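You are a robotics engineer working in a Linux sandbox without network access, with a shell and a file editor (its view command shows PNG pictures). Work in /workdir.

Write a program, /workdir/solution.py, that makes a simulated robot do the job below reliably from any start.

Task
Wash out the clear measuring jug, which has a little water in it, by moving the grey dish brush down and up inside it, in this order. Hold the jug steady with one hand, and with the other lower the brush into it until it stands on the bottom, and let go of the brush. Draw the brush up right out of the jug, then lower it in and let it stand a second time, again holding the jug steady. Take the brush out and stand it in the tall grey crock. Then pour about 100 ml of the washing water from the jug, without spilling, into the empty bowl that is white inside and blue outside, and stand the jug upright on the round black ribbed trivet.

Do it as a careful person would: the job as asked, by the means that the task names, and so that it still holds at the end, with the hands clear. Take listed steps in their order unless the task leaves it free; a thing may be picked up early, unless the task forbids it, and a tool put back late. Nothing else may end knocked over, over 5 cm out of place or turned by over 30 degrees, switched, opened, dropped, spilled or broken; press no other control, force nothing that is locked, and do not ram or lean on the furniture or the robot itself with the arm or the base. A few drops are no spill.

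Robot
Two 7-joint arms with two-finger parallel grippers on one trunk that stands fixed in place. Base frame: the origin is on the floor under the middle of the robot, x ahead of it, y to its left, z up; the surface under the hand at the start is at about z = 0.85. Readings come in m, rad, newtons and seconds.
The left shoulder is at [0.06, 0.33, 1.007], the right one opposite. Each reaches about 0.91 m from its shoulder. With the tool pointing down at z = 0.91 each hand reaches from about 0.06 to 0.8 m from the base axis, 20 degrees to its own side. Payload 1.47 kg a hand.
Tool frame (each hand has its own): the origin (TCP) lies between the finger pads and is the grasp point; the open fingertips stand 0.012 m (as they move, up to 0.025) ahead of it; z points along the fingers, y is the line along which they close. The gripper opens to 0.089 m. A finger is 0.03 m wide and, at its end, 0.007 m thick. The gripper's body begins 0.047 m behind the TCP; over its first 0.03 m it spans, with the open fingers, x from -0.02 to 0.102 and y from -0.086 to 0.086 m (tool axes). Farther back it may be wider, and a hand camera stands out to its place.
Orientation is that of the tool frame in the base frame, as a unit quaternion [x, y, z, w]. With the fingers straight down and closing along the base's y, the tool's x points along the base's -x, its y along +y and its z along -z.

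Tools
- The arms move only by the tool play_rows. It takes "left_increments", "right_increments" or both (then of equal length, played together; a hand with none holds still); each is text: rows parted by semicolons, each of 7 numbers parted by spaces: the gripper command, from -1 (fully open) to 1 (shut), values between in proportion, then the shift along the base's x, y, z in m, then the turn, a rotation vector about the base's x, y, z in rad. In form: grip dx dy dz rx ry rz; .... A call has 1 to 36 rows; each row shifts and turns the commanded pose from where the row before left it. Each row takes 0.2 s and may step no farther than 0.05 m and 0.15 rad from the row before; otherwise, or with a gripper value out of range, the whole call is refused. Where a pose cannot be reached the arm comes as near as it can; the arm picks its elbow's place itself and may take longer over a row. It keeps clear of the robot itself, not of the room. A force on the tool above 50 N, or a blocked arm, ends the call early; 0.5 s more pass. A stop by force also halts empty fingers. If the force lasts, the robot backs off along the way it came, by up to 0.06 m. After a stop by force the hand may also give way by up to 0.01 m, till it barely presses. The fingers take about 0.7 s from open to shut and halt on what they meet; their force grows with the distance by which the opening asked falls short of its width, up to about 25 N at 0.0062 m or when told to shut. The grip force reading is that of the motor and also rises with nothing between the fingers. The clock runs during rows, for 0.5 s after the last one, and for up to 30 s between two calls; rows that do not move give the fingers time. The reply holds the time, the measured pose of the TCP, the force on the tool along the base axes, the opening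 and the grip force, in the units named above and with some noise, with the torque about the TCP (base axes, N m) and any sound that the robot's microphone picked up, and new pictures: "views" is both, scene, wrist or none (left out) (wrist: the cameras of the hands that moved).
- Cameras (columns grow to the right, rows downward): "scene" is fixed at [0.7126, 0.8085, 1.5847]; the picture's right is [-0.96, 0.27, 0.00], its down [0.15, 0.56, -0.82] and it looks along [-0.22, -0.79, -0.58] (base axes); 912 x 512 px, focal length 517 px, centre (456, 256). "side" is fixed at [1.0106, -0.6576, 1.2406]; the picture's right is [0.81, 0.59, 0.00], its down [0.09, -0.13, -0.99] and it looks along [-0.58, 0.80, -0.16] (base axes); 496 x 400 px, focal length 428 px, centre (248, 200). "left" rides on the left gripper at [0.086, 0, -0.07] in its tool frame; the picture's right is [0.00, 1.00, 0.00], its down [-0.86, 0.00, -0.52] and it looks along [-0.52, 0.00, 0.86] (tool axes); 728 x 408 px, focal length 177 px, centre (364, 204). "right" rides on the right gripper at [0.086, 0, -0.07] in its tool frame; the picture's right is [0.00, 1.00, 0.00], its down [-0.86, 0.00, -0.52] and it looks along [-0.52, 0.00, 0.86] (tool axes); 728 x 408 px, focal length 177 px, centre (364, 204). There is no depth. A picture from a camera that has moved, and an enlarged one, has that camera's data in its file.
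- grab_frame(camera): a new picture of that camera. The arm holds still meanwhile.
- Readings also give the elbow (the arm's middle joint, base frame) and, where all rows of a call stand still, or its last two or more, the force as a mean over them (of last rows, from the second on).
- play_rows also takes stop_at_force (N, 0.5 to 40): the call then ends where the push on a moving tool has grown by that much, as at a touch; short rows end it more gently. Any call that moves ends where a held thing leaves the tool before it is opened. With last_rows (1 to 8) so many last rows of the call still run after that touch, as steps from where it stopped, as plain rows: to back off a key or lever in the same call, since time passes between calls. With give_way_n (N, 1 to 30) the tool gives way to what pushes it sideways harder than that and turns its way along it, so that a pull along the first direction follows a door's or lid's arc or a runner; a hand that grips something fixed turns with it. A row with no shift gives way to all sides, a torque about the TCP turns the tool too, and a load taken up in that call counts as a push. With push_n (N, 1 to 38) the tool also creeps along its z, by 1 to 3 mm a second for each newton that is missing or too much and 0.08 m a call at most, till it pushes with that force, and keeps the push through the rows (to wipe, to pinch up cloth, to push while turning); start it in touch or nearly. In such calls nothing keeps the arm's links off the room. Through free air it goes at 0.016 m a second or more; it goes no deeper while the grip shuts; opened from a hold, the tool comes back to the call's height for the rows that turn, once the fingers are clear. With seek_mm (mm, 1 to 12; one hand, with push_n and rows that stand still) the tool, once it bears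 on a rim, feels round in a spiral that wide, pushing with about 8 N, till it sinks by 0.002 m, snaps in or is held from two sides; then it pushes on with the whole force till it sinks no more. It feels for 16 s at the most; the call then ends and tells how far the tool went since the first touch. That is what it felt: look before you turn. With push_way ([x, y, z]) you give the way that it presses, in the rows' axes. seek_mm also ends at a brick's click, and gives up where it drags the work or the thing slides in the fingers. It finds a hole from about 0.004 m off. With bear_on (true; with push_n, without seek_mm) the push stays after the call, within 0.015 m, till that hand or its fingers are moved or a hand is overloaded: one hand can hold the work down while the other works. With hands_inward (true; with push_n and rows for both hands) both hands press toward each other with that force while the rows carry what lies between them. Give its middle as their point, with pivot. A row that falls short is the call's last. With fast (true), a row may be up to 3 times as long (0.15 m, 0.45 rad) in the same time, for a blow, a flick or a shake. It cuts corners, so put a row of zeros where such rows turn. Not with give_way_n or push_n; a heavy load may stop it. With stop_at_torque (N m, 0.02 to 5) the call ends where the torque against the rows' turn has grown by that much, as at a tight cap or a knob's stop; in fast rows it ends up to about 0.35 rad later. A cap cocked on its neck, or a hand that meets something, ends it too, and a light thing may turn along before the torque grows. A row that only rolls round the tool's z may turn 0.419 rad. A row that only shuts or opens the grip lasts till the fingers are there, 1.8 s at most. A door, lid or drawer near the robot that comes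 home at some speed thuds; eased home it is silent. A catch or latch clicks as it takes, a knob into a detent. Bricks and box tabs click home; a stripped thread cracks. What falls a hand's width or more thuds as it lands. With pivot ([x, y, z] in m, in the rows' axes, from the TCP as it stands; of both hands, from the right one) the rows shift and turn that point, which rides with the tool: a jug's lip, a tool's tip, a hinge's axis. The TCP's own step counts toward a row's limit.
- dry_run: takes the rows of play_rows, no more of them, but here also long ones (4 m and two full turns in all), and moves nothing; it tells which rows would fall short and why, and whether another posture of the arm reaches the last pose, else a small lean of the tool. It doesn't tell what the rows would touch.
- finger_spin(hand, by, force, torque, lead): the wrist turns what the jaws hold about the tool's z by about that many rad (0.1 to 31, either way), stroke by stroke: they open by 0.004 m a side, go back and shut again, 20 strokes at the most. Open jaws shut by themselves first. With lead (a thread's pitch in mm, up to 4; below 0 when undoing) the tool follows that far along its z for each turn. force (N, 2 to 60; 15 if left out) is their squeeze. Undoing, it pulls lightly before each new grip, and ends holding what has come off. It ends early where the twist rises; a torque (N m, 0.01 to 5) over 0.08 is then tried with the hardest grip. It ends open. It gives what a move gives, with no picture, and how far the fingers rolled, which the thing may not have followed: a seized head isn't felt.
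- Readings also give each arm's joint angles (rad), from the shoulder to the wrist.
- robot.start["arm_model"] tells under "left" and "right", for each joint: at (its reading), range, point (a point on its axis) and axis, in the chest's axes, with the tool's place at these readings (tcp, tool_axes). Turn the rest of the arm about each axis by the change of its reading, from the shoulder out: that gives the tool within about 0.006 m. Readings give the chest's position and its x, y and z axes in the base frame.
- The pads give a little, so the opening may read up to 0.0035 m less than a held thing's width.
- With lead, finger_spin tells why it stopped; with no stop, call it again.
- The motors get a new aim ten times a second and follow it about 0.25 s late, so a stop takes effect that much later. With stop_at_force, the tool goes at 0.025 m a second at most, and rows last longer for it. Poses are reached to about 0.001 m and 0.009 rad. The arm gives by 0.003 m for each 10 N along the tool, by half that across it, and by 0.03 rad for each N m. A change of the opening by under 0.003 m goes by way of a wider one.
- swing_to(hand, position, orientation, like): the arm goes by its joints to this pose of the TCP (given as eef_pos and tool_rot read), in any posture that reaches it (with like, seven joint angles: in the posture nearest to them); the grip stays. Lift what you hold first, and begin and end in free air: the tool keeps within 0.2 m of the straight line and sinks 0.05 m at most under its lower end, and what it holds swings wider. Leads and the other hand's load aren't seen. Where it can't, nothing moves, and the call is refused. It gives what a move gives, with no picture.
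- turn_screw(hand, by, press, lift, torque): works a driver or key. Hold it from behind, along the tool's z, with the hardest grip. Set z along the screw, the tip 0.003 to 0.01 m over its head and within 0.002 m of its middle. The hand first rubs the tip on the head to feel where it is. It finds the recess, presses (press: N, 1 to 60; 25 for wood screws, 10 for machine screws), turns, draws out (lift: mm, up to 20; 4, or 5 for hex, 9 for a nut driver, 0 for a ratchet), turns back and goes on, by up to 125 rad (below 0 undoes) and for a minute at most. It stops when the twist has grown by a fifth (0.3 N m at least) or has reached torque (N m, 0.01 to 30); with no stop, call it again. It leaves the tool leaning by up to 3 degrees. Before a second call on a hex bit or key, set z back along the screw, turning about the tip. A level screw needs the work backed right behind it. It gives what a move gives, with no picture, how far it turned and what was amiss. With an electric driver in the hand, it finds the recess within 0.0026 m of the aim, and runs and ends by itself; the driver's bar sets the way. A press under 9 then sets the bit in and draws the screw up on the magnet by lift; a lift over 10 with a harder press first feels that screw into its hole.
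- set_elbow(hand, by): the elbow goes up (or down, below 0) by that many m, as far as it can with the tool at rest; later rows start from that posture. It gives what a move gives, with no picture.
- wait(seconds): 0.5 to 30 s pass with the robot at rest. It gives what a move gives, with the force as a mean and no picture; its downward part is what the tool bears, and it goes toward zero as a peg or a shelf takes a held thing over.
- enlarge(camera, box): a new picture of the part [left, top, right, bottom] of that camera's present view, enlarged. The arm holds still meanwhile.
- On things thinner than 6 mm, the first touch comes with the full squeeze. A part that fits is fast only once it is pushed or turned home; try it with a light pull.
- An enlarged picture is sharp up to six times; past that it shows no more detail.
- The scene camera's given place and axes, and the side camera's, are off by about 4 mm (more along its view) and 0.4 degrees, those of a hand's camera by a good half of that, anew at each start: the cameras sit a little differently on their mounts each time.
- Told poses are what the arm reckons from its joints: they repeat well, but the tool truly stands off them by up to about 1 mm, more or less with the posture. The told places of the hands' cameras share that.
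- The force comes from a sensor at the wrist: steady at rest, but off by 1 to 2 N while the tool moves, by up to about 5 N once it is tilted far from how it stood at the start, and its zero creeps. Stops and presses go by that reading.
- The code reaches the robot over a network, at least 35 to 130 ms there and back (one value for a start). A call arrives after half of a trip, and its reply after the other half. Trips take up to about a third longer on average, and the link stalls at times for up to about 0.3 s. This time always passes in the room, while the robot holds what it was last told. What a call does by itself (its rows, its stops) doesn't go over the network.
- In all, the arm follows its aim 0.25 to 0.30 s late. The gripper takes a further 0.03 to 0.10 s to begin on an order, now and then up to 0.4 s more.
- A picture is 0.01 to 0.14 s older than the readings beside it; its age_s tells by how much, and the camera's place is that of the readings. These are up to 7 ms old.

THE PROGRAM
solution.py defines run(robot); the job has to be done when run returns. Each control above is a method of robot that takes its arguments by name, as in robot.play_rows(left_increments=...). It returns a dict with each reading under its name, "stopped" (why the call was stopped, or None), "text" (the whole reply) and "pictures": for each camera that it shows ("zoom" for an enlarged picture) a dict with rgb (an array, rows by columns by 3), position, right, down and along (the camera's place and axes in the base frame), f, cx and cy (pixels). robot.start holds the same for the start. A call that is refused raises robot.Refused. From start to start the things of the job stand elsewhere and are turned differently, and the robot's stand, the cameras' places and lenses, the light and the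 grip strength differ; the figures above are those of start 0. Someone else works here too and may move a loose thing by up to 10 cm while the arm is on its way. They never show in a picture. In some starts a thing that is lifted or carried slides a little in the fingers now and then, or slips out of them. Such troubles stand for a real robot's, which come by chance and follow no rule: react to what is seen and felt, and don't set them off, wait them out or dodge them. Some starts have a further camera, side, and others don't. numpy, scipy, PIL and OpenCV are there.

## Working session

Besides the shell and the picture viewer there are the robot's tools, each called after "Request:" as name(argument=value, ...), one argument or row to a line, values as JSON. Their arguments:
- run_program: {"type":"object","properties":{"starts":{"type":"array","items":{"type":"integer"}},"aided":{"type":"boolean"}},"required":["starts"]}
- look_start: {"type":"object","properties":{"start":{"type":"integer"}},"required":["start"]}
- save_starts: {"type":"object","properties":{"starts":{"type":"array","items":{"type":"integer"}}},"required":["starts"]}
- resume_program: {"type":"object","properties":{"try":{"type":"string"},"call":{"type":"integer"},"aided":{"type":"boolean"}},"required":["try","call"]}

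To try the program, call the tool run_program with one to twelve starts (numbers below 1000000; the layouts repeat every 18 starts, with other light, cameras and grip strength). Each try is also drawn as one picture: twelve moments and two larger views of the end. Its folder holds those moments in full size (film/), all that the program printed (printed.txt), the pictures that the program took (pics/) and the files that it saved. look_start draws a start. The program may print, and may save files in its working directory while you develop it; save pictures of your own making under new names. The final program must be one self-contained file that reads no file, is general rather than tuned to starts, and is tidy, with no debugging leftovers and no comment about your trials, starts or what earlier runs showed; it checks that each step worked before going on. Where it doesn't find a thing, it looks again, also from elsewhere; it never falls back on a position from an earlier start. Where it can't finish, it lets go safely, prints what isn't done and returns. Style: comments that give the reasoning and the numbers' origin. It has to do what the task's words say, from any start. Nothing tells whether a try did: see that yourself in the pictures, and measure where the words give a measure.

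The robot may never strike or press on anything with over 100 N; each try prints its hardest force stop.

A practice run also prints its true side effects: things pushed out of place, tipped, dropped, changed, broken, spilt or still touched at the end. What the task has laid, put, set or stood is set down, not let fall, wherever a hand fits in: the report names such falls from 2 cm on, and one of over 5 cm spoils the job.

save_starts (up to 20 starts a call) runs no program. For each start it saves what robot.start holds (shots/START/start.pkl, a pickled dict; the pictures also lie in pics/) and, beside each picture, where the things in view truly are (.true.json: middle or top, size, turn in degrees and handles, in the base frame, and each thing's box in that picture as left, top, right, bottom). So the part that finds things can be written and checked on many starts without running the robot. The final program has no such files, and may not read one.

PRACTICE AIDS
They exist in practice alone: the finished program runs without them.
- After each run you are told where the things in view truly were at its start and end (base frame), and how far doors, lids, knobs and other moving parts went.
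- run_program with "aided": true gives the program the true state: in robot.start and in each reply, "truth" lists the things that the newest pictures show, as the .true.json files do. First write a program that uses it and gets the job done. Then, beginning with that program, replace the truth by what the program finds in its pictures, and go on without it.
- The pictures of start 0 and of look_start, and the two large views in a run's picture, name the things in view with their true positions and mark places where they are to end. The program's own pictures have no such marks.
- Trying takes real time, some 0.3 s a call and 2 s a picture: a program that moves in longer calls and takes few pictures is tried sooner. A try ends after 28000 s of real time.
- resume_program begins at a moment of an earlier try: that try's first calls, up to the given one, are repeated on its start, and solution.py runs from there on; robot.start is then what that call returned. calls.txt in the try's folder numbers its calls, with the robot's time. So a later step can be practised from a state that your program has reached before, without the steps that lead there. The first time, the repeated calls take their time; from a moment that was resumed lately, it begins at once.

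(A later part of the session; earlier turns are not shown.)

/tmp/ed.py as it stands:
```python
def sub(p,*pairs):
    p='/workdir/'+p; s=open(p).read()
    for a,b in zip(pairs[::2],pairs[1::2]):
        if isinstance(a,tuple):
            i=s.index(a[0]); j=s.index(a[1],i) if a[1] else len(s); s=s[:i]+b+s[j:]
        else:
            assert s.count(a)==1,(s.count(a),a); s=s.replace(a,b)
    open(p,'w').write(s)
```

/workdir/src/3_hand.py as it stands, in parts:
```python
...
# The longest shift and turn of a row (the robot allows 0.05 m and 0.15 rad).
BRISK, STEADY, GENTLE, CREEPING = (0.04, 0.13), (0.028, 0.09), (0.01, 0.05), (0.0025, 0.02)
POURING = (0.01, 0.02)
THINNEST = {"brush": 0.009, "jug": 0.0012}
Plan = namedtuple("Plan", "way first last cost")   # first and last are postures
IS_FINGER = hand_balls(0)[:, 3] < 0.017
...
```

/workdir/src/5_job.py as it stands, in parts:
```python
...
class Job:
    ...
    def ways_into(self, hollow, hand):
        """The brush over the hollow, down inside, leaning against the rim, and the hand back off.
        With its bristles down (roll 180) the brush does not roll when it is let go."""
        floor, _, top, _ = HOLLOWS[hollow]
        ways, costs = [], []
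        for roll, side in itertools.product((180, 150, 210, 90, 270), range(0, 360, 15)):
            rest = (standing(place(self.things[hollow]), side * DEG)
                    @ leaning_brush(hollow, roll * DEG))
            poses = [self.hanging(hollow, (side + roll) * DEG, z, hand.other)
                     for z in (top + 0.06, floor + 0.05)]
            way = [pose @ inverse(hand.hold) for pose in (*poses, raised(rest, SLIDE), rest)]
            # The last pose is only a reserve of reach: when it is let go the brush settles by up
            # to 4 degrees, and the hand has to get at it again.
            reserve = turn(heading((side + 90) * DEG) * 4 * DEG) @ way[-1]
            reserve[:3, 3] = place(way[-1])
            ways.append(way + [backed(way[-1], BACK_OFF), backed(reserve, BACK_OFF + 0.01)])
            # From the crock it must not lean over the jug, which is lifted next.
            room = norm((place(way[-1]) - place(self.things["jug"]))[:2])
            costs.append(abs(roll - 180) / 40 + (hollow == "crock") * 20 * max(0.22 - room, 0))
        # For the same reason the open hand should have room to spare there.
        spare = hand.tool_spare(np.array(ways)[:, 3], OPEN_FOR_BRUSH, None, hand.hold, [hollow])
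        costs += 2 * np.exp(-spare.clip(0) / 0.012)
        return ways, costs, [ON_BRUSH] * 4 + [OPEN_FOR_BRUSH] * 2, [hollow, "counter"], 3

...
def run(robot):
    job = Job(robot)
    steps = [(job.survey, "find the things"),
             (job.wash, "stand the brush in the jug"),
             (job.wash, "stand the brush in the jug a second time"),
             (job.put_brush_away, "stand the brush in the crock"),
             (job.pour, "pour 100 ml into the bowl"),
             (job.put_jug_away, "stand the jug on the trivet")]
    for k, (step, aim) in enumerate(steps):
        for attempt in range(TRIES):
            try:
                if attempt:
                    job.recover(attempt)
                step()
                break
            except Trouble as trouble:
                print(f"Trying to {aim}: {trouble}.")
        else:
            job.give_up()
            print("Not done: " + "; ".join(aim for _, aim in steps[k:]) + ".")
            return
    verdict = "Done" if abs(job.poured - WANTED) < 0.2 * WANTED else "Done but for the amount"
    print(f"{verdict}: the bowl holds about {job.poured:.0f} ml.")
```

```bash
cd /workdir/dev; export OMP_NUM_THREADS=1; python3 - <<'E'
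from ed import sub
sub('src/3_hand.py',
'''BRISK, STEADY, GENTLE, CREEPING = (0.04, 0.13), (0.028, 0.09), (0.01, 0.05), (0.0025, 0.02)
POURING = (0.01, 0.02)
THINNEST = {"brush": 0.009, "jug": 0.0012}
''','''STEADY, GENTLE, POURING, CREEPING = (0.028, 0.09), (0.01, 0.05), (0.01, 0.02), (0.0025, 0.02)
THINNEST = {"brush": 0.009, "jug": 0.0012}   # at a smaller opening the hand is empty
''')
sub('src/5_job.py',
'''        With its bristles down (roll 180) the brush does not roll when it is let go."""''',
'''        Bristles down (roll 180) is best: lying on its side, the bent handle would roll over."""''',
'''            # The last pose is only a reserve of reach: when it is let go the brush settles by up
            # to 4 degrees, and the hand has to get at it again.
''','''            # The last pose is only a reserve of reach: with 0.01 m of play at the rim the brush
            # may settle by 4 degrees, and the hand has to get at it again.
''',
"            except Trouble as trouble:\n                print","            except (Trouble, robot.Refused) as trouble:\n                print")
E
python3 p1.py 16 18 | cut -c1-60; cd ..; cat src/[0-9]*.py > solution.py; python3 -c "import solution"; tail -30 solution.py; cp solution.py dev/final_v1.py
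```

```text
Done: the bowl holds about 100 ml.
16 yaw 2 78 ok t=164 cpu=5 reach_ly:0/1.1[12] steady_j:0/0.3
Done: the bowl holds about 100 ml.
17 yaw -22 -85 ok t=167 cpu=7 steady_j:0/0.3 steady_j:36/1.7
                    self.put_back(hand)
            with suppress(Trouble):
                if hand.load:
                    self.set_down(hand, hand.pose[2, 3] - TABLE)
        self.recover(TRIES)


def run(robot):
    job = Job(robot)
    steps = [(job.survey, "find the things"),
             (job.wash, "stand the brush in the jug"),
             (job.wash, "stand the brush in the jug a second time"),
             (job.put_brush_away, "stand the brush in the crock"),
             (job.pour, "pour 100 ml into the bowl"),
             (job.put_jug_away, "stand the jug on the trivet")]
    for k, (step, aim) in enumerate(steps):
        for attempt in range(TRIES):
            try:
                if attempt:
                    job.recover(attempt)
                step()
                break
            except (Trouble, robot.Refused) as trouble:
                print(f"Trying to {aim}: {trouble}.")
        else:
            job.give_up()
            print("Not done: " + "; ".join(aim for _, aim in steps[k:]) + ".")
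            return
    verdict = "Done" if abs(job.poured - WANTED) < 0.2 * WANTED else "Done but for the amount"
    print(f"{verdict}: the bowl holds about {job.poured:.0f} ml.")
```

Request:
run_program(
  starts=[160,161,162,163,164,165,166,167,168,169,170,171],
)

```text
start 160: the program ran to its end; ended at 280 s after 207 calls; force stops 0; side effects: none; picture: runs/031_start160/film.png
truly, at the start (base frame, m): measuring jug middle [0.585, 0.048, 0.922], turned 2.0 degrees; dish brush middle [0.36, -0.095, 0.87], turned 78.0 degrees; utensil crock middle [0.561, -0.12, 0.93], turned -148.0 degrees; cereal bowl middle [0.327, 0.3, 0.884], turned -128.0 degrees; trivet top [0.743, 0.298, 0.868], turned -16.0 degrees
truly, at the end (base frame, m): measuring jug middle [0.753, 0.307, 0.94], turned 44.0 degrees; dish brush middle [0.572, -0.139, 0.976], turned 122.0 degrees; utensil crock middle [0.561, -0.12, 0.93], turned -148.0 degrees; cereal bowl middle [0.327, 0.3, 0.884], turned -128.0 degrees; trivet top [0.743, 0.298, 0.868], turned -16.0 degrees
truly, parts that move: left hot plate heat dial turns from 210 (shut) to 0 (open) degrees: 210 at the start, 210 to 210 on the way, 210 at the end
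Done: the bowl holds about 96 ml.

start 161: the program ran to its end; ended at 331 s after 248 calls; force stops 0; side effects: none; picture: runs/031_start161/film.png
truly, at the start (base frame, m): measuring jug middle [0.592, 0.079, 0.922], turned -22.0 degrees; dish brush middle [0.456, -0.174, 0.87], turned -85.0 degrees; utensil crock middle [0.652, -0.138, 0.93], turned 90.0 degrees; cereal bowl middle [0.372, 0.121, 0.884], turned 95.0 degrees; trivet top [0.847, 0.139, 0.868], turned 114.0 degrees
truly, at the end (base frame, m): measuring jug middle [0.834, 0.138, 0.94], turned 176.0 degrees; dish brush middle [0.67, -0.128, 0.976], turned -149.0 degrees; utensil crock middle [0.652, -0.138, 0.93], turned 90.0 degrees; cereal bowl middle [0.372, 0.121, 0.884], turned 95.0 degrees; trivet top [0.847, 0.139, 0.868], turned 114.0 degrees
Trying to stand the brush in the jug: the right hand missed the brush.
Done: the bowl holds about 94 ml.

start 162: the program ran to its end; ended at 276 s after 203 calls; force stops 0; side effects: none; picture: runs/031_start162/film.png
truly, at the start (base frame, m): measuring jug middle [0.5, 0.108, 0.922], turned 22.0 degrees; dish brush middle [0.36, -0.149, 0.87], turned 95.0 degrees; utensil crock middle [0.647, -0.206, 0.93], turned -36.0 degrees; cereal bowl middle [0.415, 0.343, 0.884], turned 108.0 degrees; trivet top [0.791, 0.246, 0.868], turned 66.0 degrees
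truly, at the end (base frame, m): measuring jug middle [0.78, 0.258, 0.94], turned 136.0 degrees; dish brush middle [0.664, -0.191, 0.976], turned -135.0 degrees; utensil crock middle [0.647, -0.206, 0.93], turned -36.0 degrees; cereal bowl middle [0.415, 0.343, 0.884], turned 108.0 degrees; trivet top [0.791, 0.246, 0.868], turned 66.0 degrees
truly, parts that move: left hot plate heat dial turns from 210 (shut) to 0 (open) degrees: 210 at the start, 210 to 210 on the way, 210 at the end
Done: the bowl holds about 98 ml.

start 163: the program ran to its end; ended at 249 s after 190 calls; force stops 0; side effects: none; picture: runs/031_start163/film.png
truly, at the start (base frame, m): measuring jug middle [0.457, 0.065, 0.922], turned 82.0 degrees; dish brush middle [0.323, 0.018, 0.87], turned -96.0 degrees; utensil crock middle [0.511, -0.145, 0.93], turned 20.0 degrees; cereal bowl middle [0.323, 0.373, 0.884], turned -87.0 degrees; trivet top [0.675, 0.228, 0.868], turned 50.0 degrees
truly, at the end (base frame, m): measuring jug middle [0.672, 0.242, 0.94], turned 105.0 degrees; dish brush middle [0.521, -0.166, 0.977], turned 120.0 degrees; utensil crock middle [0.511, -0.145, 0.93], turned 20.0 degrees; cereal bowl middle [0.323, 0.373, 0.884], turned -87.0 degrees; trivet top [0.675, 0.228, 0.868], turned 51.0 degrees
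Done: the bowl holds about 97 ml.

start 164: the program ran to its end; ended at 302 s after 219 calls; force stops 0; side effects: none; picture: runs/031_start164/film.png
truly, at the start (base frame, m): measuring jug middle [0.521, 0.037, 0.922], turned 179.0 degrees; dish brush middle [0.441, -0.163, 0.87], turned -111.0 degrees; utensil crock middle [0.639, -0.131, 0.93], turned -130.0 degrees; cereal bowl middle [0.567, 0.266, 0.884], turned 81.0 degrees; trivet top [0.821, 0.179, 0.868], turned 164.0 degrees
truly, at the end (base frame, m): measuring jug middle [0.806, 0.183, 0.94], turned 165.0 degrees; dish brush middle [0.658, -0.142, 0.976], turned 151.0 degrees; utensil crock middle [0.639, -0.131, 0.93], turned -130.0 degrees; cereal bowl middle [0.567, 0.266, 0.884], turned 81.0 degrees; trivet top [0.821, 0.179, 0.868], turned 164.0 degrees
truly, parts that move: left hot plate heat dial turns from 210 (shut) to 0 (open) degrees: 210 at the start, 210 to 210 on the way, 210 at the end
Done: the bowl holds about 101 ml.

start 165: the program ran to its end; ended at 277 s after 197 calls; force stops 0; side effects: none; picture: runs/031_start165/film.png
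truly, at the start (base frame, m): measuring jug middle [0.553, 0.144, 0.922], turned 89.0 degrees; dish brush middle [0.403, -0.129, 0.87], turned -77.0 degrees; utensil crock middle [0.639, -0.154, 0.93], turned 158.0 degrees; cereal bowl middle [0.467, 0.468, 0.884], turned 23.0 degrees; trivet top [0.787, 0.141, 0.868], turned -179.0 degrees
truly, at the end (base frame, m): measuring jug middle [0.774, 0.146, 0.94], turned 166.0 degrees; dish brush middle [0.655, -0.171, 0.977], turned 135.0 degrees; utensil crock middle [0.639, -0.154, 0.93], turned 158.0 degrees; cereal bowl middle [0.467, 0.468, 0.884], turned 23.0 degrees; trivet top [0.787, 0.141, 0.868], turned -179.0 degrees
truly, parts that move: left hot plate heat dial turns from 210 (shut) to 0 (open) degrees: 210 at the start, 210 to 210 on the way, 210 at the end
Done: the bowl holds about 99 ml.

start 166: the program ran to its end; ended at 239 s after 180 calls; force stops 0; side effects: none; picture: runs/031_start166/film.png
truly, at the start (base frame, m): measuring jug middle [0.437, 0.176, 0.922], turned -165.0 degrees; dish brush middle [0.412, -0.212, 0.87], turned 155.0 degrees; utensil crock middle [0.654, -0.136, 0.93], turned -54.0 degrees; cereal bowl middle [0.449, 0.412, 0.884], turned -91.0 degrees; trivet top [0.854, 0.259, 0.868], turned -101.0 degrees
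truly, at the end (base frame, m): measuring jug middle [0.84, 0.263, 0.94], turned 178.0 degrees; dish brush middle [0.672, -0.124, 0.976], turned -134.0 degrees; utensil crock middle [0.654, -0.136, 0.93], turned -54.0 degrees; cereal bowl middle [0.449, 0.412, 0.884], turned -91.0 degrees; trivet top [0.854, 0.259, 0.868], turned -101.0 degrees
truly, parts that move: left hot plate heat dial turns from 210 (shut) to 0 (open) degrees: 210 at the start, 210 to 210 on the way, 210 at the end
Done: the bowl holds about 97 ml.

start 167: the program ran to its end; ended at 306 s after 224 calls; force stops 0; side effects: none; picture: runs/031_start167/film.png
truly, at the start (base frame, m): measuring jug middle [0.55, 0.065, 0.922], turned 90.0 degrees; dish brush middle [0.394, 0.006, 0.87], turned -65.0 degrees; utensil crock middle [0.651, -0.123, 0.93], turned 52.0 degrees; cereal bowl middle [0.48, 0.46, 0.884], turned -33.0 degrees; trivet top [0.762, 0.246, 0.868], turned 150.0 degrees
truly, at the end (base frame, m): measuring jug middle [0.75, 0.253, 0.94], turned 148.0 degrees; dish brush middle [0.666, -0.139, 0.976], turned 134.0 degrees; utensil crock middle [0.651, -0.123, 0.93], turned 52.0 degrees; cereal bowl middle [0.48, 0.46, 0.884], turned -33.0 degrees; trivet top [0.762, 0.246, 0.868], turned 150.0 degrees
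truly, parts that move: left hot plate heat dial turns from 210 (shut) to 0 (open) degrees: 210 at the start, 210 to 210 on the way, 210 at the end
Trying to stand the brush in the jug: the brush slipped out of the right hand.
Done: the bowl holds about 100 ml.

start 168: the program ran to its end; ended at 332 s after 234 calls; force stops 0; side effects: none; picture: runs/031_start168/film.png
truly, at the start (base frame, m): measuring jug middle [0.486, 0.01, 0.922], turned -8.0 degrees; dish brush middle [0.446, -0.253, 0.87], turned 82.0 degrees; utensil crock middle [0.664, -0.169, 0.93], turned 108.0 degrees; cereal bowl middle [0.407, 0.375, 0.884], turned -116.0 degrees; trivet top [0.829, 0.171, 0.868], turned 51.0 degrees
truly, at the end (base frame, m): measuring jug middle [0.816, 0.175, 0.94], turned 180.0 degrees; dish brush middle [0.679, -0.153, 0.976], turned -135.0 degrees; utensil crock middle [0.664, -0.169, 0.93], turned 108.0 degrees; cereal bowl middle [0.407, 0.375, 0.884], turned -116.0 degrees; trivet top [0.829, 0.171, 0.868], turned 51.0 degrees
Trying to pour 100 ml into the bowl: the jug slid in the fingers.
Done: the bowl holds about 97 ml.

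start 169: the program ran to its end; ended at 271 s after 195 calls; force stops 0; side effects: none; picture: runs/031_start169/film.png
truly, at the start (base frame, m): measuring jug middle [0.356, 0.133, 0.922], turned -44.0 degrees; dish brush middle [0.286, -0.147, 0.87], turned 92.0 degrees; utensil crock middle [0.543, -0.212, 0.93], turned 121.0 degrees; cereal bowl middle [0.344, 0.471, 0.884], turned 1.0 degrees; trivet top [0.821, 0.28, 0.868], turned 0.0 degrees
truly, at the end (base frame, m): measuring jug middle [0.783, 0.283, 0.94], turned -178.0 degrees; dish brush middle [0.522, -0.206, 0.976], turned -17.0 degrees; utensil crock middle [0.543, -0.212, 0.93], turned 121.0 degrees; cereal bowl middle [0.344, 0.471, 0.884], turned 1.0 degrees; trivet top [0.821, 0.28, 0.868], turned 0.0 degrees
Done: the bowl holds about 99 ml.

start 170: the program ran to its end; ended at 243 s after 184 calls; force stops 0; side effects: none; picture: runs/031_start170/film.png
truly, at the start (base frame, m): measuring jug middle [0.578, 0.199, 0.922], turned 173.0 degrees; dish brush middle [0.384, 0.025, 0.87], turned -94.0 degrees; utensil crock middle [0.611, -0.139, 0.93], turned -109.0 degrees; cereal bowl middle [0.367, 0.532, 0.884], turned 52.0 degrees; trivet top [0.82, 0.28, 0.868], turned -1.0 degrees
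truly, at the end (base frame, m): measuring jug middle [0.806, 0.277, 0.94], turned -166.0 degrees; dish brush middle [0.622, -0.119, 0.977], turned -121.0 degrees; utensil crock middle [0.611, -0.139, 0.93], turned -109.0 degrees; cereal bowl middle [0.367, 0.532, 0.884], turned 52.0 degrees; trivet top [0.82, 0.28, 0.868], turned -1.0 degrees
truly, parts that move: left hot plate heat dial turns from 210 (shut) to 0 (open) degrees: 210 at the start, 210 to 210 on the way, 210 at the end
Done: the bowl holds about 95 ml.

start 171: the program ran to its end; ended at 292 s after 220 calls; force stops 0; side effects: none; picture: runs/031_start171/film.png
truly, at the start (base frame, m): measuring jug middle [0.515, 0.103, 0.922], turned 101.0 degrees; dish brush middle [0.366, -0.139, 0.87], turned -78.0 degrees; utensil crock middle [0.575, -0.159, 0.93], turned -58.0 degrees; cereal bowl middle [0.373, 0.457, 0.884], turned -20.0 degrees; trivet top [0.751, 0.239, 0.868], turned 121.0 degrees
truly, at the end (base frame, m): measuring jug middle [0.739, 0.249, 0.94], turned 134.0 degrees; dish brush middle [0.591, -0.176, 0.977], turned 135.0 degrees; utensil crock middle [0.575, -0.159, 0.93], turned -58.0 degrees; cereal bowl middle [0.373, 0.457, 0.884], turned -20.0 degrees; trivet top [0.751, 0.239, 0.868], turned 121.0 degrees
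truly, parts that move: left hot plate heat dial turns from 210 (shut) to 0 (open) degrees: 210 at the start, 210 to 210 on the way, 210 at the end
Trying to stand the brush in the jug: the brush has been moved.
Done: the bowl holds about 101 ml.
```

```bash
cd /workdir; ls runs/031_start160 runs/031_start160/film; ls runs/031_start160/pics | head -8; ls runs/031_start160/pics | wc -l; grep -n -A3 wait runs/031_start160/calls.txt | head -50
```

```text
runs/031_start160:
calls.txt
film
film.png
pics
printed.txt
solution.py

runs/031_start160/film:
00_0s.png
01_16s.png
02_35s.png
03_54s.png
04_71s.png
05_93s.png
06_119s.png
07_142s.png
08_170s.png
09_203s.png
10_244s.png
11_280s.png
000_left.json
000_left.png
000_right.json
000_right.png
000_scene.json
000_scene.png
000_side.json
000_side.png
210
54:54 81.1 s wait
55-55 81.1 s enlarge
56-56 81.2 s grab_frame
57-57 81.3 s grab_frame
--
72:72 115.2 s wait
73-73 115.3 s enlarge
74-74 115.4 s grab_frame
75-75 115.5 s grab_frame
--
105:105 162.1 s wait
106-106 164.2 s swing_to
107-107 166.2 s swing_to
108-108 167.3 s swing_to
--
149:149 213.6 s wait
150-150 215.3 s play_rows
151:151 217.9 s wait
152-152 217.9 s enlarge
153-153 218.0 s enlarge
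154-154 218.1 s enlarge
--
162:162 229.0 s wait
163-163 230.6 s play_rows
164:164 233.2 s wait
165-165 233.2 s enlarge
166-166 233.3 s enlarge
167-167 233.4 s enlarge
--
175:175 244.4 s wait
176-176 246.1 s play_rows
177:177 248.6 s wait
178-178 248.7 s enlarge
179-179 248.8 s enlarge
180-180 248.9 s enlarge
```

View /workdir/runs/031_start169/film.png

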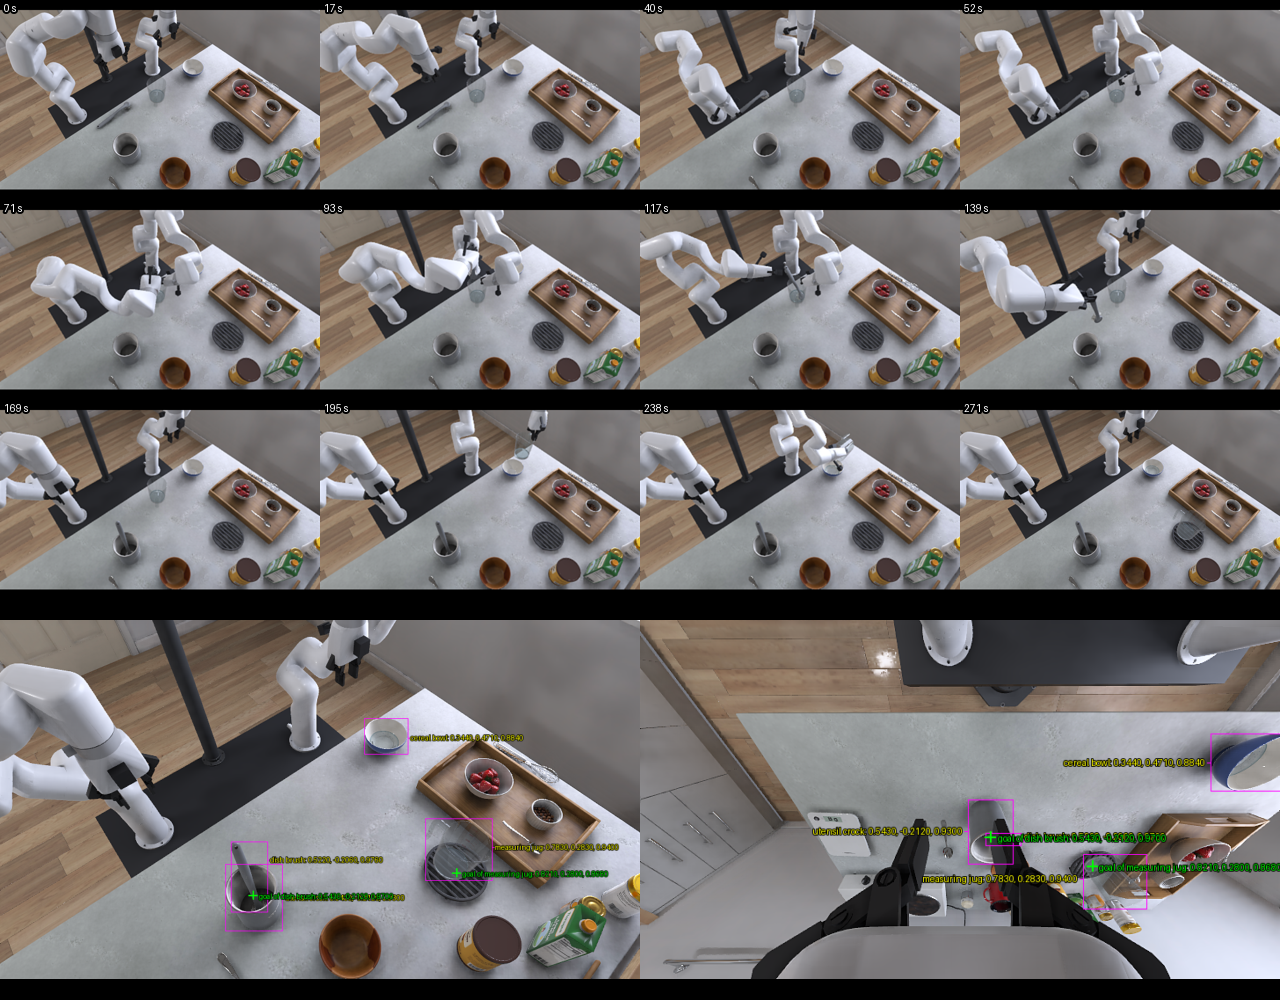

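```bash
cd /workdir; cmp solution.py dev/final_v1.py && echo same; wc -l solution.py; ls runs | grep 031; ls runs/031_start160 runs/031_start160/film; cat runs/031_start160/printed.txt | head -50; grep -n wait runs/031_start160/calls.txt; ls runs/031_start160/pics | head -100
```

```text
same
1966 solution.py
031_start160
031_start161
031_start162
031_start163
031_start164
031_start165
031_start166
031_start167
031_start168
031_start169
031_start170
031_start171
runs/031_start160:
calls.txt
film
film.png
pics
printed.txt
solution.py

runs/031_start160/film:
00_0s.png
01_16s.png
02_35s.png
03_54s.png
04_71s.png
05_93s.png
06_119s.png
07_142s.png
08_170s.png
09_203s.png
10_244s.png
11_280s.png
Done: the bowl holds about 96 ml.
54:54 81.1 s wait
72:72 115.2 s wait
105:105 162.1 s wait
149:149 213.6 s wait
151:151 217.9 s wait
162:162 229.0 s wait
164:164 233.2 s wait
175:175 244.4 s wait
177:177 248.6 s wait
000_left.json
000_left.png
000_right.json
000_right.png
000_scene.json
000_scene.png
000_side.json
000_side.png
001_scene.json
001_scene.png
002_left.json
002_left.png
003_right.json
003_right.png
004_zoom.json
004_zoom.png
006_zoom.json
006_zoom.png
007_zoom.json
007_zoom.png
019_zoom.json
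019_zoom.png
020_zoom.json
020_zoom.png
021_zoom.json
021_zoom.png
025_zoom.json
025_zoom.png
026_zoom.json
026_zoom.png
027_right.json
027_right.png
031_zoom.json
031_zoom.png
032_zoom.json
032_zoom.png
038_zoom.json
038_zoom.png
039_zoom.json
039_zoom.png
044_zoom.json
044_zoom.png
045_left.json
045_left.png
055_zoom.json
055_zoom.png
056_right.json
056_right.png
067_zoom.json
067_zoom.png
068_left.json
068_left.png
069_right.json
069_right.png
078_zoom.json
078_zoom.png
079_right.json
079_right.png
090_zoom.json
090_zoom.png
091_left.json
091_left.png
092_right.json
092_right.png
105_zoom.json
105_zoom.png
106_zoom.json
106_zoom.png
111_zoom.json
111_zoom.png
112_zoom.json
112_zoom.png
113_zoom.json
113_zoom.png
114_zoom.json
114_zoom.png
116_zoom.json
116_zoom.png
117_right.json
117_right.png
121_zoom.json
121_zoom.png
122_zoom.json
122_zoom.png
135_zoom.json
135_zoom.png
136_zoom.json
136_zoom.png
137_zoom.json
137_zoom.png
138_zoom.json
138_zoom.png
139_zoom.json
139_zoom.png
140_zoom.json
140_zoom.png
145_zoom.json
145_zoom.png
146_zoom.json
146_zoom.png
```

```bash
cd /workdir; cat > dev/mont.py <<'EOF'
import sys,glob,os,re
from PIL import Image, ImageDraw
def row(d):
    calls=[l.split() for l in open(d+'/calls.txt')]
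    waits=[int(c[0]) for c in calls if len(c)>3 and c[3]=='wait']
    pics=sorted(glob.glob(d+'/pics/*_zoom.png'))
    num=[int(os.path.basename(p)[:3]) for p in pics]
    def after(n):
        for k,p in zip(num,pics):
            if k>=n: return p
        return pics[-1]
    fs=[after(waits[0]),after(waits[1]),after(waits[-1]),sorted(glob.glob(d+'/film/11_*.png'))[0]]
    ims=[]
    for f in fs:
        im=Image.open(f).convert('RGB'); h=300; im=im.resize((int(im.width*h/im.height),h))
        ImageDraw.Draw(im).text((3,3),d[-3:]+' '+os.path.basename(f),fill=(255,0,0))
        ims.append(im)
    W=sum(i.width for i in ims); o=Image.new('RGB',(W,300)); x=0
    for i in ims: o.paste(i,(x,0)); x+=i.width
    return o
rows=[row(d) for d in sys.argv[2:]]
W=max(r.width for r in rows); o=Image.new('RGB',(W,300*len(rows)))
for k,r in enumerate(rows): o.paste(r,(0,300*k))
o.save(sys.argv[1]); print(o.size)
EOF
python3 dev/mont.py /tmp/m1.png runs/031_start16{0,1,2,3}; python3 dev/mont.py /tmp/m2.png runs/031_start16{4,5,6,7}; python3 dev/mont.py /tmp/m3.png runs/031_start1{68,69,70,71}
```

```text
(2084, 1200)
(2083, 1200)
(2083, 1200)
```

View /tmp/m1.png

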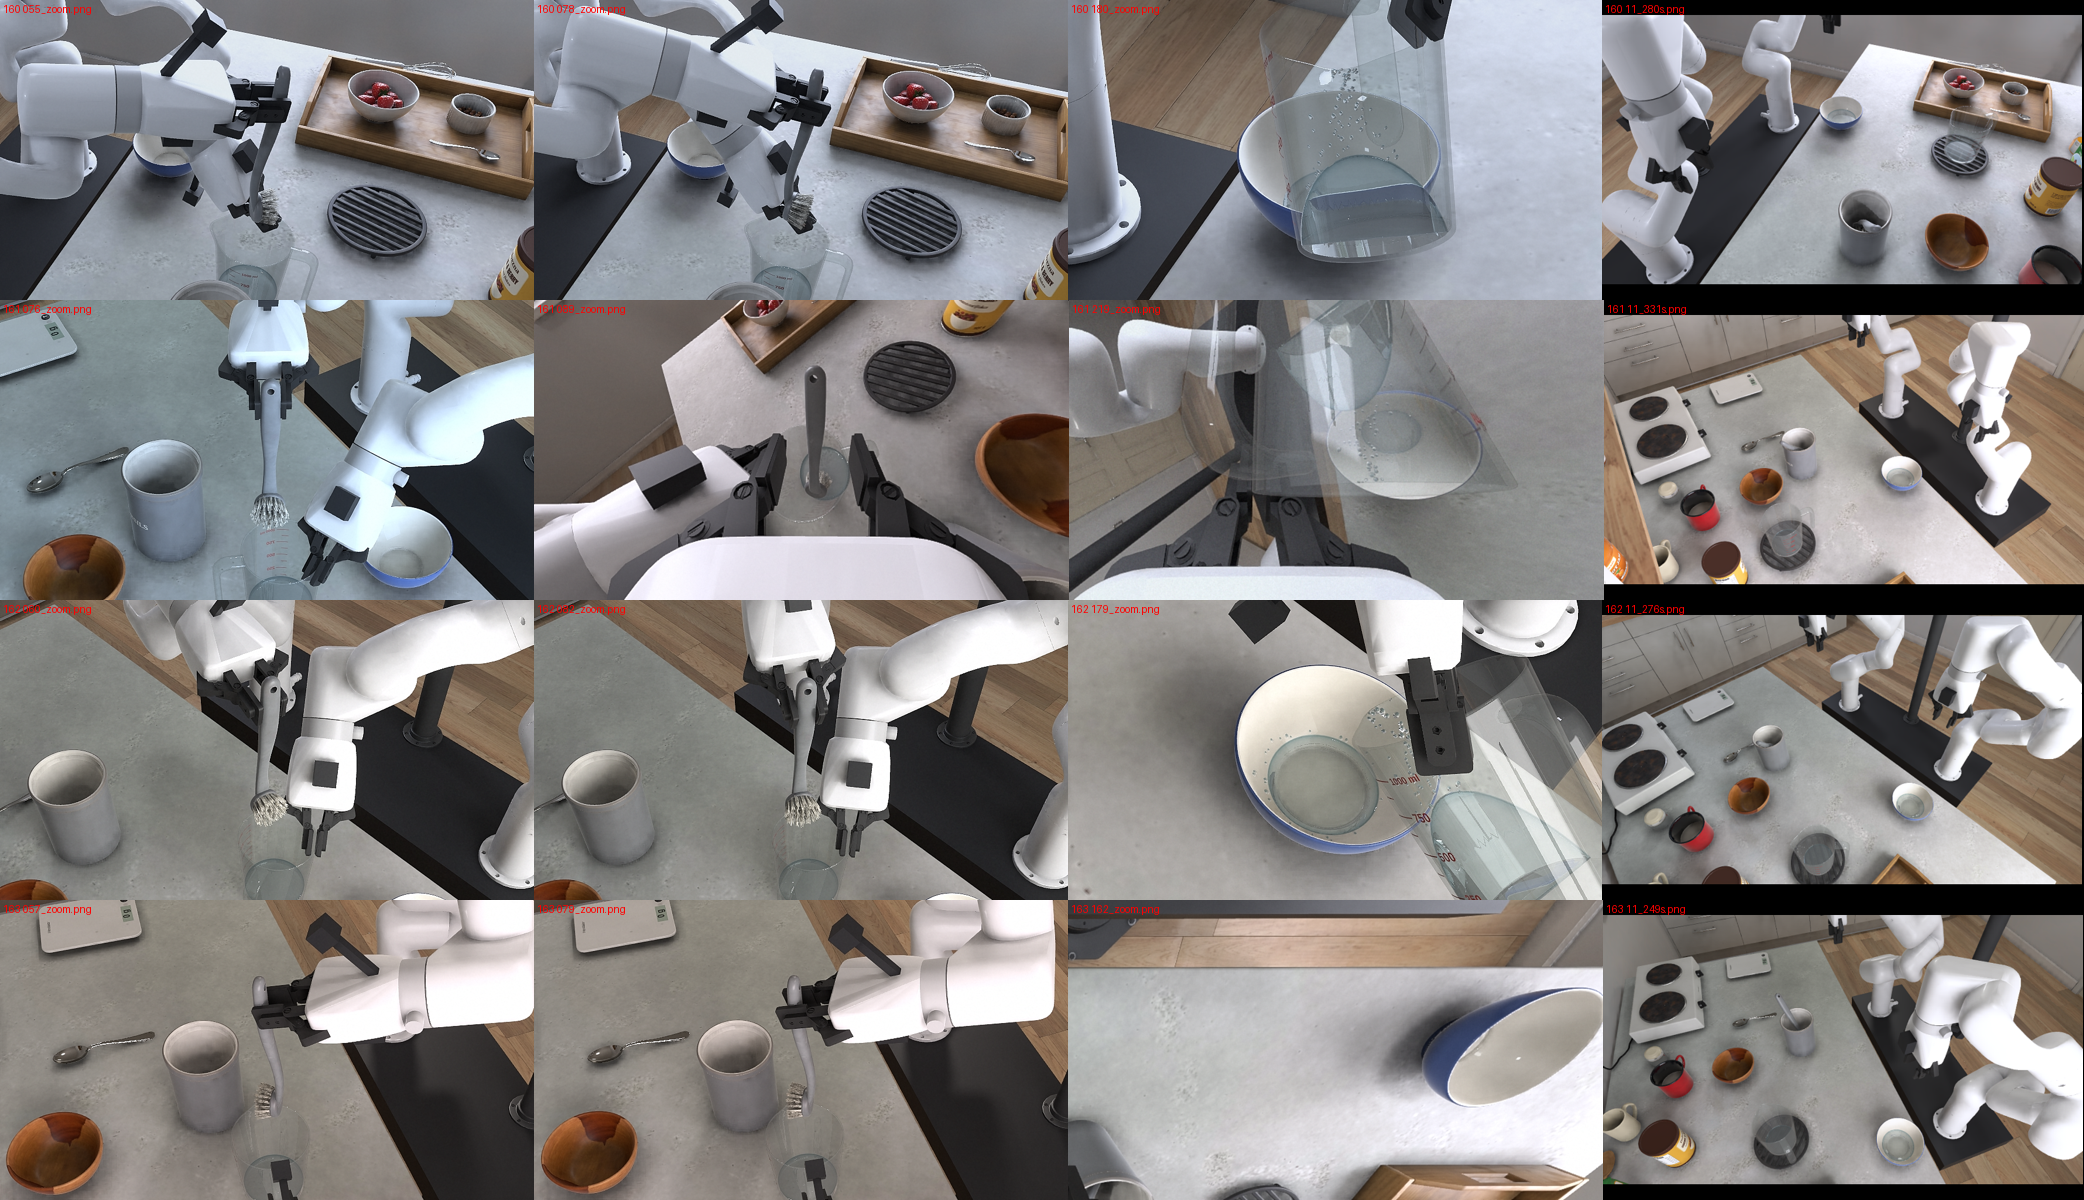

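```bash
cd /workdir; sed -n 40,100p runs/031_start160/calls.txt; cat runs/031_start160/pics/044_zoom.json | head -c 600; echo; sed -n 1,200p src/5_job.py
```

```text
40 55.7 s swing_to
41 56.8 s swing_to
42 58.0 s swing_to
43 59.2 s swing_to
44 60.6 s swing_to
45 62.1 s swing_to
46 62.1 s enlarge
47 62.2 s grab_frame
48 64.4 s play_rows
49 71.1 s play_rows
50 74.1 s play_rows
51 76.8 s play_rows
52 78.3 s play_rows
53 79.5 s play_rows
54 81.1 s wait
55 81.1 s enlarge
56 81.2 s grab_frame
57 81.3 s grab_frame
58 84.7 s play_rows
59 88.1 s play_rows
60 89.3 s play_rows
61 93.0 s play_rows
62 94.6 s swing_to
63 96.0 s swing_to
64 96.1 s enlarge
65 96.1 s grab_frame
66 98.3 s play_rows
67 105.0 s play_rows
68 108.3 s play_rows
69 111.1 s play_rows
70 112.3 s play_rows
71 113.7 s play_rows
72 115.2 s wait
73 115.3 s enlarge
74 115.4 s grab_frame
75 115.5 s grab_frame
76 118.8 s play_rows
77 122.2 s play_rows
78 123.6 s play_rows
79 127.3 s play_rows
80 128.7 s play_rows
81 130.1 s play_rows
82 131.6 s swing_to
83 133.1 s swing_to
84 134.6 s swing_to
85 134.6 s enlarge
86 134.7 s enlarge
87 136.9 s swing_to
88 138.2 s swing_to
89 139.5 s swing_to
90 141.1 s swing_to
91 141.2 s enlarge
92 141.2 s enlarge
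93 141.3 s enlarge
94 141.7 s enlarge
95 141.7 s enlarge
96 141.8 s grab_frame
97 144.6 s play_rows
98 151.7 s play_rows
99 151.8 s enlarge
100 151.9 s enlarge
{"position": [0.6823, -0.5567, 1.6776], "right": [0.9267, 0.3757, 0.0], "down": [0.269, -0.6635, -0.6981], "along": [-0.2623, 0.647, -0.716], "f": 1270.7, "cx": 259.9, "cy": 143.0, "age_s": 0.033}
# ---------------------------------------------------------------------------------------------
# The job
# ---------------------------------------------------------------------------------------------

WANTED = 100   # ml
WATER = 120    # ml, from its level in the jug; it only sets the tilts, the bowl is measured
PORTION = 50   # ml; 6 degrees of tilt, so even a tilt that is misjudged by as much is not too far
STEEPEST = 92 * DEG
# Openings that leave 0.012 to 0.018 m on each side of the part that is to be taken.
OPEN_FOR_BRUSH, OPEN_FOR_HANDLE, OPEN_FOR_RIM = 0.05, 0.058, 0.04
ON_BRUSH, ON_RIM = 0.024, 0.008
BACK_OFF = 0.07
SLIDE = 0.022   # the pads cover 0.025 m of a load, so it cannot slide down further and stay held
LIFT = BOWL_HEIGHT + SLIDE + 0.03
TRIES = 5
# Where the hands look from after a step has failed: how far ahead, and how far to their side.
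LOOKOUTS = ((0.25, 0.45), (0.3, 0.3), (0.42, 0.17), (0.52, 0.35))


def least_cost(plans):
    return plans[0].cost if plans else np.inf


class Job:
    """Each step starts from whatever state it finds, so that it can be taken up again."""

    def __init__(self, robot):
        self.things = {}
        self.origins = {}           # where each thing was last taken up from the counter
        readings = dict(robot.start)
        self.hands = left, right = [Hand(robot, name, readings, self.things)
                                    for name in ("left", "right")]
        left.other, right.other = right, left
        self.eyes = Eyes(robot, self.hands, self.things)
        self.jug_hand, self.brush_hand = self.hands
        self.steadied = False
        self.brush_let_go = False   # it has been stood somewhere, but not looked at since
        self.brush_seen_in = None   # the hollow that the brush has just been seen to stand in
        self.jug_grasp = None       # the tool in the jug's frame, when the jug was taken up
        self.poured = 0

    def survey(self):
        # The plainest things first: the place that one takes up is then ruled out for the next.
        self.eyes.survey([name for name in ("crock", "bowl", "trivet", "jug", "brush")
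                          if name not in self.things])
        if self.things["trivet"][1, 3] < self.things["crock"][1, 3]:
            self.brush_hand, self.jug_hand = self.hands

    def has_moved(self, name, limit=0.012):
        before = self.things[name]
        self.eyes.locate(name)
        move, rotation = difference(before, self.things[name])
        return norm(move) > limit or norm(rotation) > 8 * DEG

    def has_slid(self, hand, tolerant=False):
        """Look how the load sits in the hand. If tolerant, up to 6 mm and 6 degrees are put
        down to the eyes."""
        shape = LOOKS[hand.load].shape
        if hand.load == "jug" and (self.poured or self.things["jug"][2, 2] < np.cos(30 * DEG)):
            shape = drained_jug_outline   # the water no longer makes a ring on its wall
        pose = self.eyes.load(hand.name, shape)
        move, rotation = difference(hand.pose, pose @ inverse(hand.hold))
        if tolerant and norm(move) < 0.006 and norm(rotation) < 6 * DEG:
            return False
        self.things[hand.load], hand.hold = pose, inverse(hand.pose) @ pose
        return True

    def begin(self, hand, ways, *details, **options):
        """Begin one of the ways (see Hand.begin). The other hand, unless it steadies the jug,
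        first makes room: it waits 0.3 m to its own side of where they start."""
        other = hand.other
        lack = 0.3 - other.side * (other.pose[1, 3] - np.mean([way[0][1, 3] for way in ways]))
        if lack > 0.03 and not self.steadied:
            aside = [[shift([x, other.side * lack, z]) @ other.pose]
                     for z in (0, 0.07, 0.14) for x in (0, -0.05, 0.05)]
            other.begin(aside, 0.1 * np.arange(len(aside)), [other.gap], ["side"])
        return hand.begin(ways, *details, **options)

    def approach(self, hand, name, begin):
        """Begin a way to a thing and look at it again from there, until it has stayed put.
        Returns the way, corrected by that last and closest look."""
        for _ in range(4):
            planned = self.things[name]
            way = begin()
            if not self.has_moved(name):
                way = self.things[name] @ inverse(planned) @ way
                hand.way_out = way[0]
                return way
        raise Trouble(f"the {name} does not stay in one place")

    def close_in(self, hand, name, before, grasp):
        """Bring the open fingers round a thing, and look whether it is still there. The hand may
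        hide it now, so only seeing it elsewhere counts."""
        hand.move((before, STEADY))
        hand.feel_way_to(grasp)
        seen = self.eyes.near_last_place(name)
        if seen is not None and norm(place(seen) - place(self.things[name])) > 0.012:
            self.things[name] = seen
            raise Trouble(f"the {name} has been moved")
        self.origins[name] = self.things[name]

    def back_off(self, hand):
        goal, hand.way_out = hand.way_out, None
        if goal is not None:
            hand.move((goal, STEADY))

    def park(self, hand, reach=0.3, width=0.3):
        """Take an empty hand up and out to its own side, looking down."""
        spots = itertools.product((reach, reach + 0.08), (width, width + 0.1), (0.38, 0.46))
        ways = [[tool_pose([x, hand.side * y, TABLE + z], -Z, Y)] for x, y, z in spots]
        hand.begin(ways, 0.1 * np.arange(len(ways)), [hand.gap], ["side"])

    def put_back(self, hand):
        """Set the load down where it was taken up."""
        ways = []
        for yaw in np.arange(0, 360, 30) * DEG:
            end = self.origins[hand.load] @ turn(Z * yaw) @ inverse(hand.hold)
            ways.append([raised(end, LIFT), end, backed(end, BACK_OFF)])
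        self.begin(hand, ways, [0] * len(ways), [OPEN_FOR_RIM] * 3, ["counter"], switch=1)
        self.set_down(hand, LIFT + 0.02)

    def set_down(self, hand, depth):
        hand.touch_down(depth)
        hand.way_out = backed(hand.pose, BACK_OFF)
        hand.let_go(hand.gap + 0.032)
        self.back_off(hand)

    def rearrange(self, hand, name, grasps, changes, gap):
        """Take a thing wherever the hand gets at it, and set it down so that it is handier. The
        grasps, and the changes of its pose with their costs, are given in the thing's frame."""
        def begin():
            ways, costs = [], []
            for grasp, (change, cost) in itertools.product(grasps, changes):
                old, new = self.things[name] @ grasp, self.things[name] @ change @ grasp
                # It rises aslant, away from whatever it lies against.
                lifted = raised([between(old, new, 0.045, 0.25)[0], new], 0.045)
                ways.append([backed(old, BACK_OFF), old, *lifted, new])
                costs.append(cost)
            return self.begin(hand, ways, costs, [gap] * 5, [name, "counter"], switch=1)

        way = self.approach(hand, name, begin)
        hand.set_gap(gap)
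        self.close_in(hand, name, *way[:2])
        hand.take(name)
        hand.move((way[2], GENTLE), (way[3], STEADY), (raised(way[4], 0.01), GENTLE))
        hand.touch_down(0.01)
        hand.way_out = backed(hand.pose, BACK_OFF)
        hand.let_go(gap)
        self.back_off(hand)

    # ----- The jug held steady

    def open_for_jug(self, grasp):
        on_rim = norm((place(grasp) - place(self.things["jug"]))[:2]) < JUG_RIM + 0.01
        return OPEN_FOR_RIM if on_rim else OPEN_FOR_HANDLE

    def way_to_jug(self, grasp):
        pose = self.things["jug"] @ grasp
        return [backed(pose, BACK_OFF), pose]

    def close_in_on_jug(self, begin):
        hand = self.jug_hand
        way = self.approach(hand, "jug", begin)
        hand.set_gap(self.open_for_jug(way[1]))
        self.close_in(hand, "jug", *way[:2])
        return way

    def steady_jug(self):
        """Hold the jug where it stands, in a way that leaves room for the brush: by the handle,
        or by the rim if the handle points away or to the side that the brush comes from."""
        hand, other = self.jug_hand, self.brush_hand
        grasps, costs = zip(*(
            [(handle_grasp(pitch * DEG, side), 0.3 * (side < 0))
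             for pitch in (20, 35, 50, 70) for side in (1, -1)]
            + [(rim_grasp(where * DEG, lean * DEG, side), 1)
               for where in (-135, -110, -85, -60, 60, 85, 110, 135)
               for lean in (-45, 45) for side in (1, -1)]))

        def dipping(plan):
            twin = copy(other)
            twin.other = hand.after(plan, self.open_for_jug(plan.way[-1]) - 0.035)
            return least_cost(twin.plans(*self.ways_into("jug", twin)))

        def begin():
            ways = [self.way_to_jug(grasp) for grasp in grasps]
            return self.begin(hand, ways, costs, [OPEN_FOR_RIM] * 2, ["jug"], sequel=dipping)

        self.eyes.locate("jug")
        self.close_in_on_jug(begin)
        hand.grip("jug")
        self.steadied = True

    def free_jug(self):
        self.steadied = False
        self.jug_hand.let_go(self.open_for_jug(self.jug_hand.pose))
        self.back_off(self.jug_hand)

    # ----- The brush

    def find_brush(self):
```

```bash
cd /workdir; cat > dev/mont.py <<'EOF'
import sys,glob,os,re
from PIL import Image, ImageDraw
def row(d):
    calls=[l.split() for l in open(d+'/calls.txt')]
    calls=[c for c in calls if len(c)>3 and c[0].isdigit()]
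    pics=[p for p in sorted(glob.glob(d+'/pics/*.png')) if not os.path.basename(p).startswith('000')]
    k=0; at={}
    for i,c in enumerate(calls):
        if c[3] in('enlarge','grab_frame'):
            at[i]=pics[k] if k<len(pics) else None; k+=1
    print(d,k,len(pics))
    waits=[i for i,c in enumerate(calls) if c[3]=='wait']
    def after(n,skip=0):
        return [at[i] for i in sorted(at) if i>n][skip]
    fs=[after(waits[0]),after(waits[1]),after(waits[-1]),sorted(glob.glob(d+'/film/11_*.png'))[0]]
    ims=[]
    for f in fs:
        im=Image.open(f).convert('RGB'); h=280; im=im.resize((int(im.width*h/im.height),h))
        ImageDraw.Draw(im).text((3,3),d[-3:]+' '+os.path.basename(f),fill=(255,0,0))
        ims.append(im)
    W=sum(i.width for i in ims); o=Image.new('RGB',(W,280)); x=0
    for i in ims: o.paste(i,(x,0)); x+=i.width
    return o
rows=[row(d) for d in sys.argv[2:]]
W=max(r.width for r in rows); o=Image.new('RGB',(W,280*len(rows)))
for k,r in enumerate(rows): o.paste(r,(0,280*k))
o.save(sys.argv[1]); print(o.size)
EOF
python3 dev/mont.py /tmp/m1.png runs/031_start16{0,1,2,3}; python3 dev/mont.py /tmp/m2.png runs/031_start16{4,5,6,7}; python3 dev/mont.py /tmp/m3.png runs/031_start1{68,69,70,71}
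```

```text
runs/031_start160 101 101
runs/031_start161 118 118
runs/031_start162 95 95
runs/031_start163 90 90
(1942, 1120)
runs/031_start164 108 108
runs/031_start165 91 91
runs/031_start166 83 83
runs/031_start167 102 102
(1942, 1120)
runs/031_start168 110 110
runs/031_start169 90 90
runs/031_start170 86 86
runs/031_start171 104 104
(1942, 1120)
```

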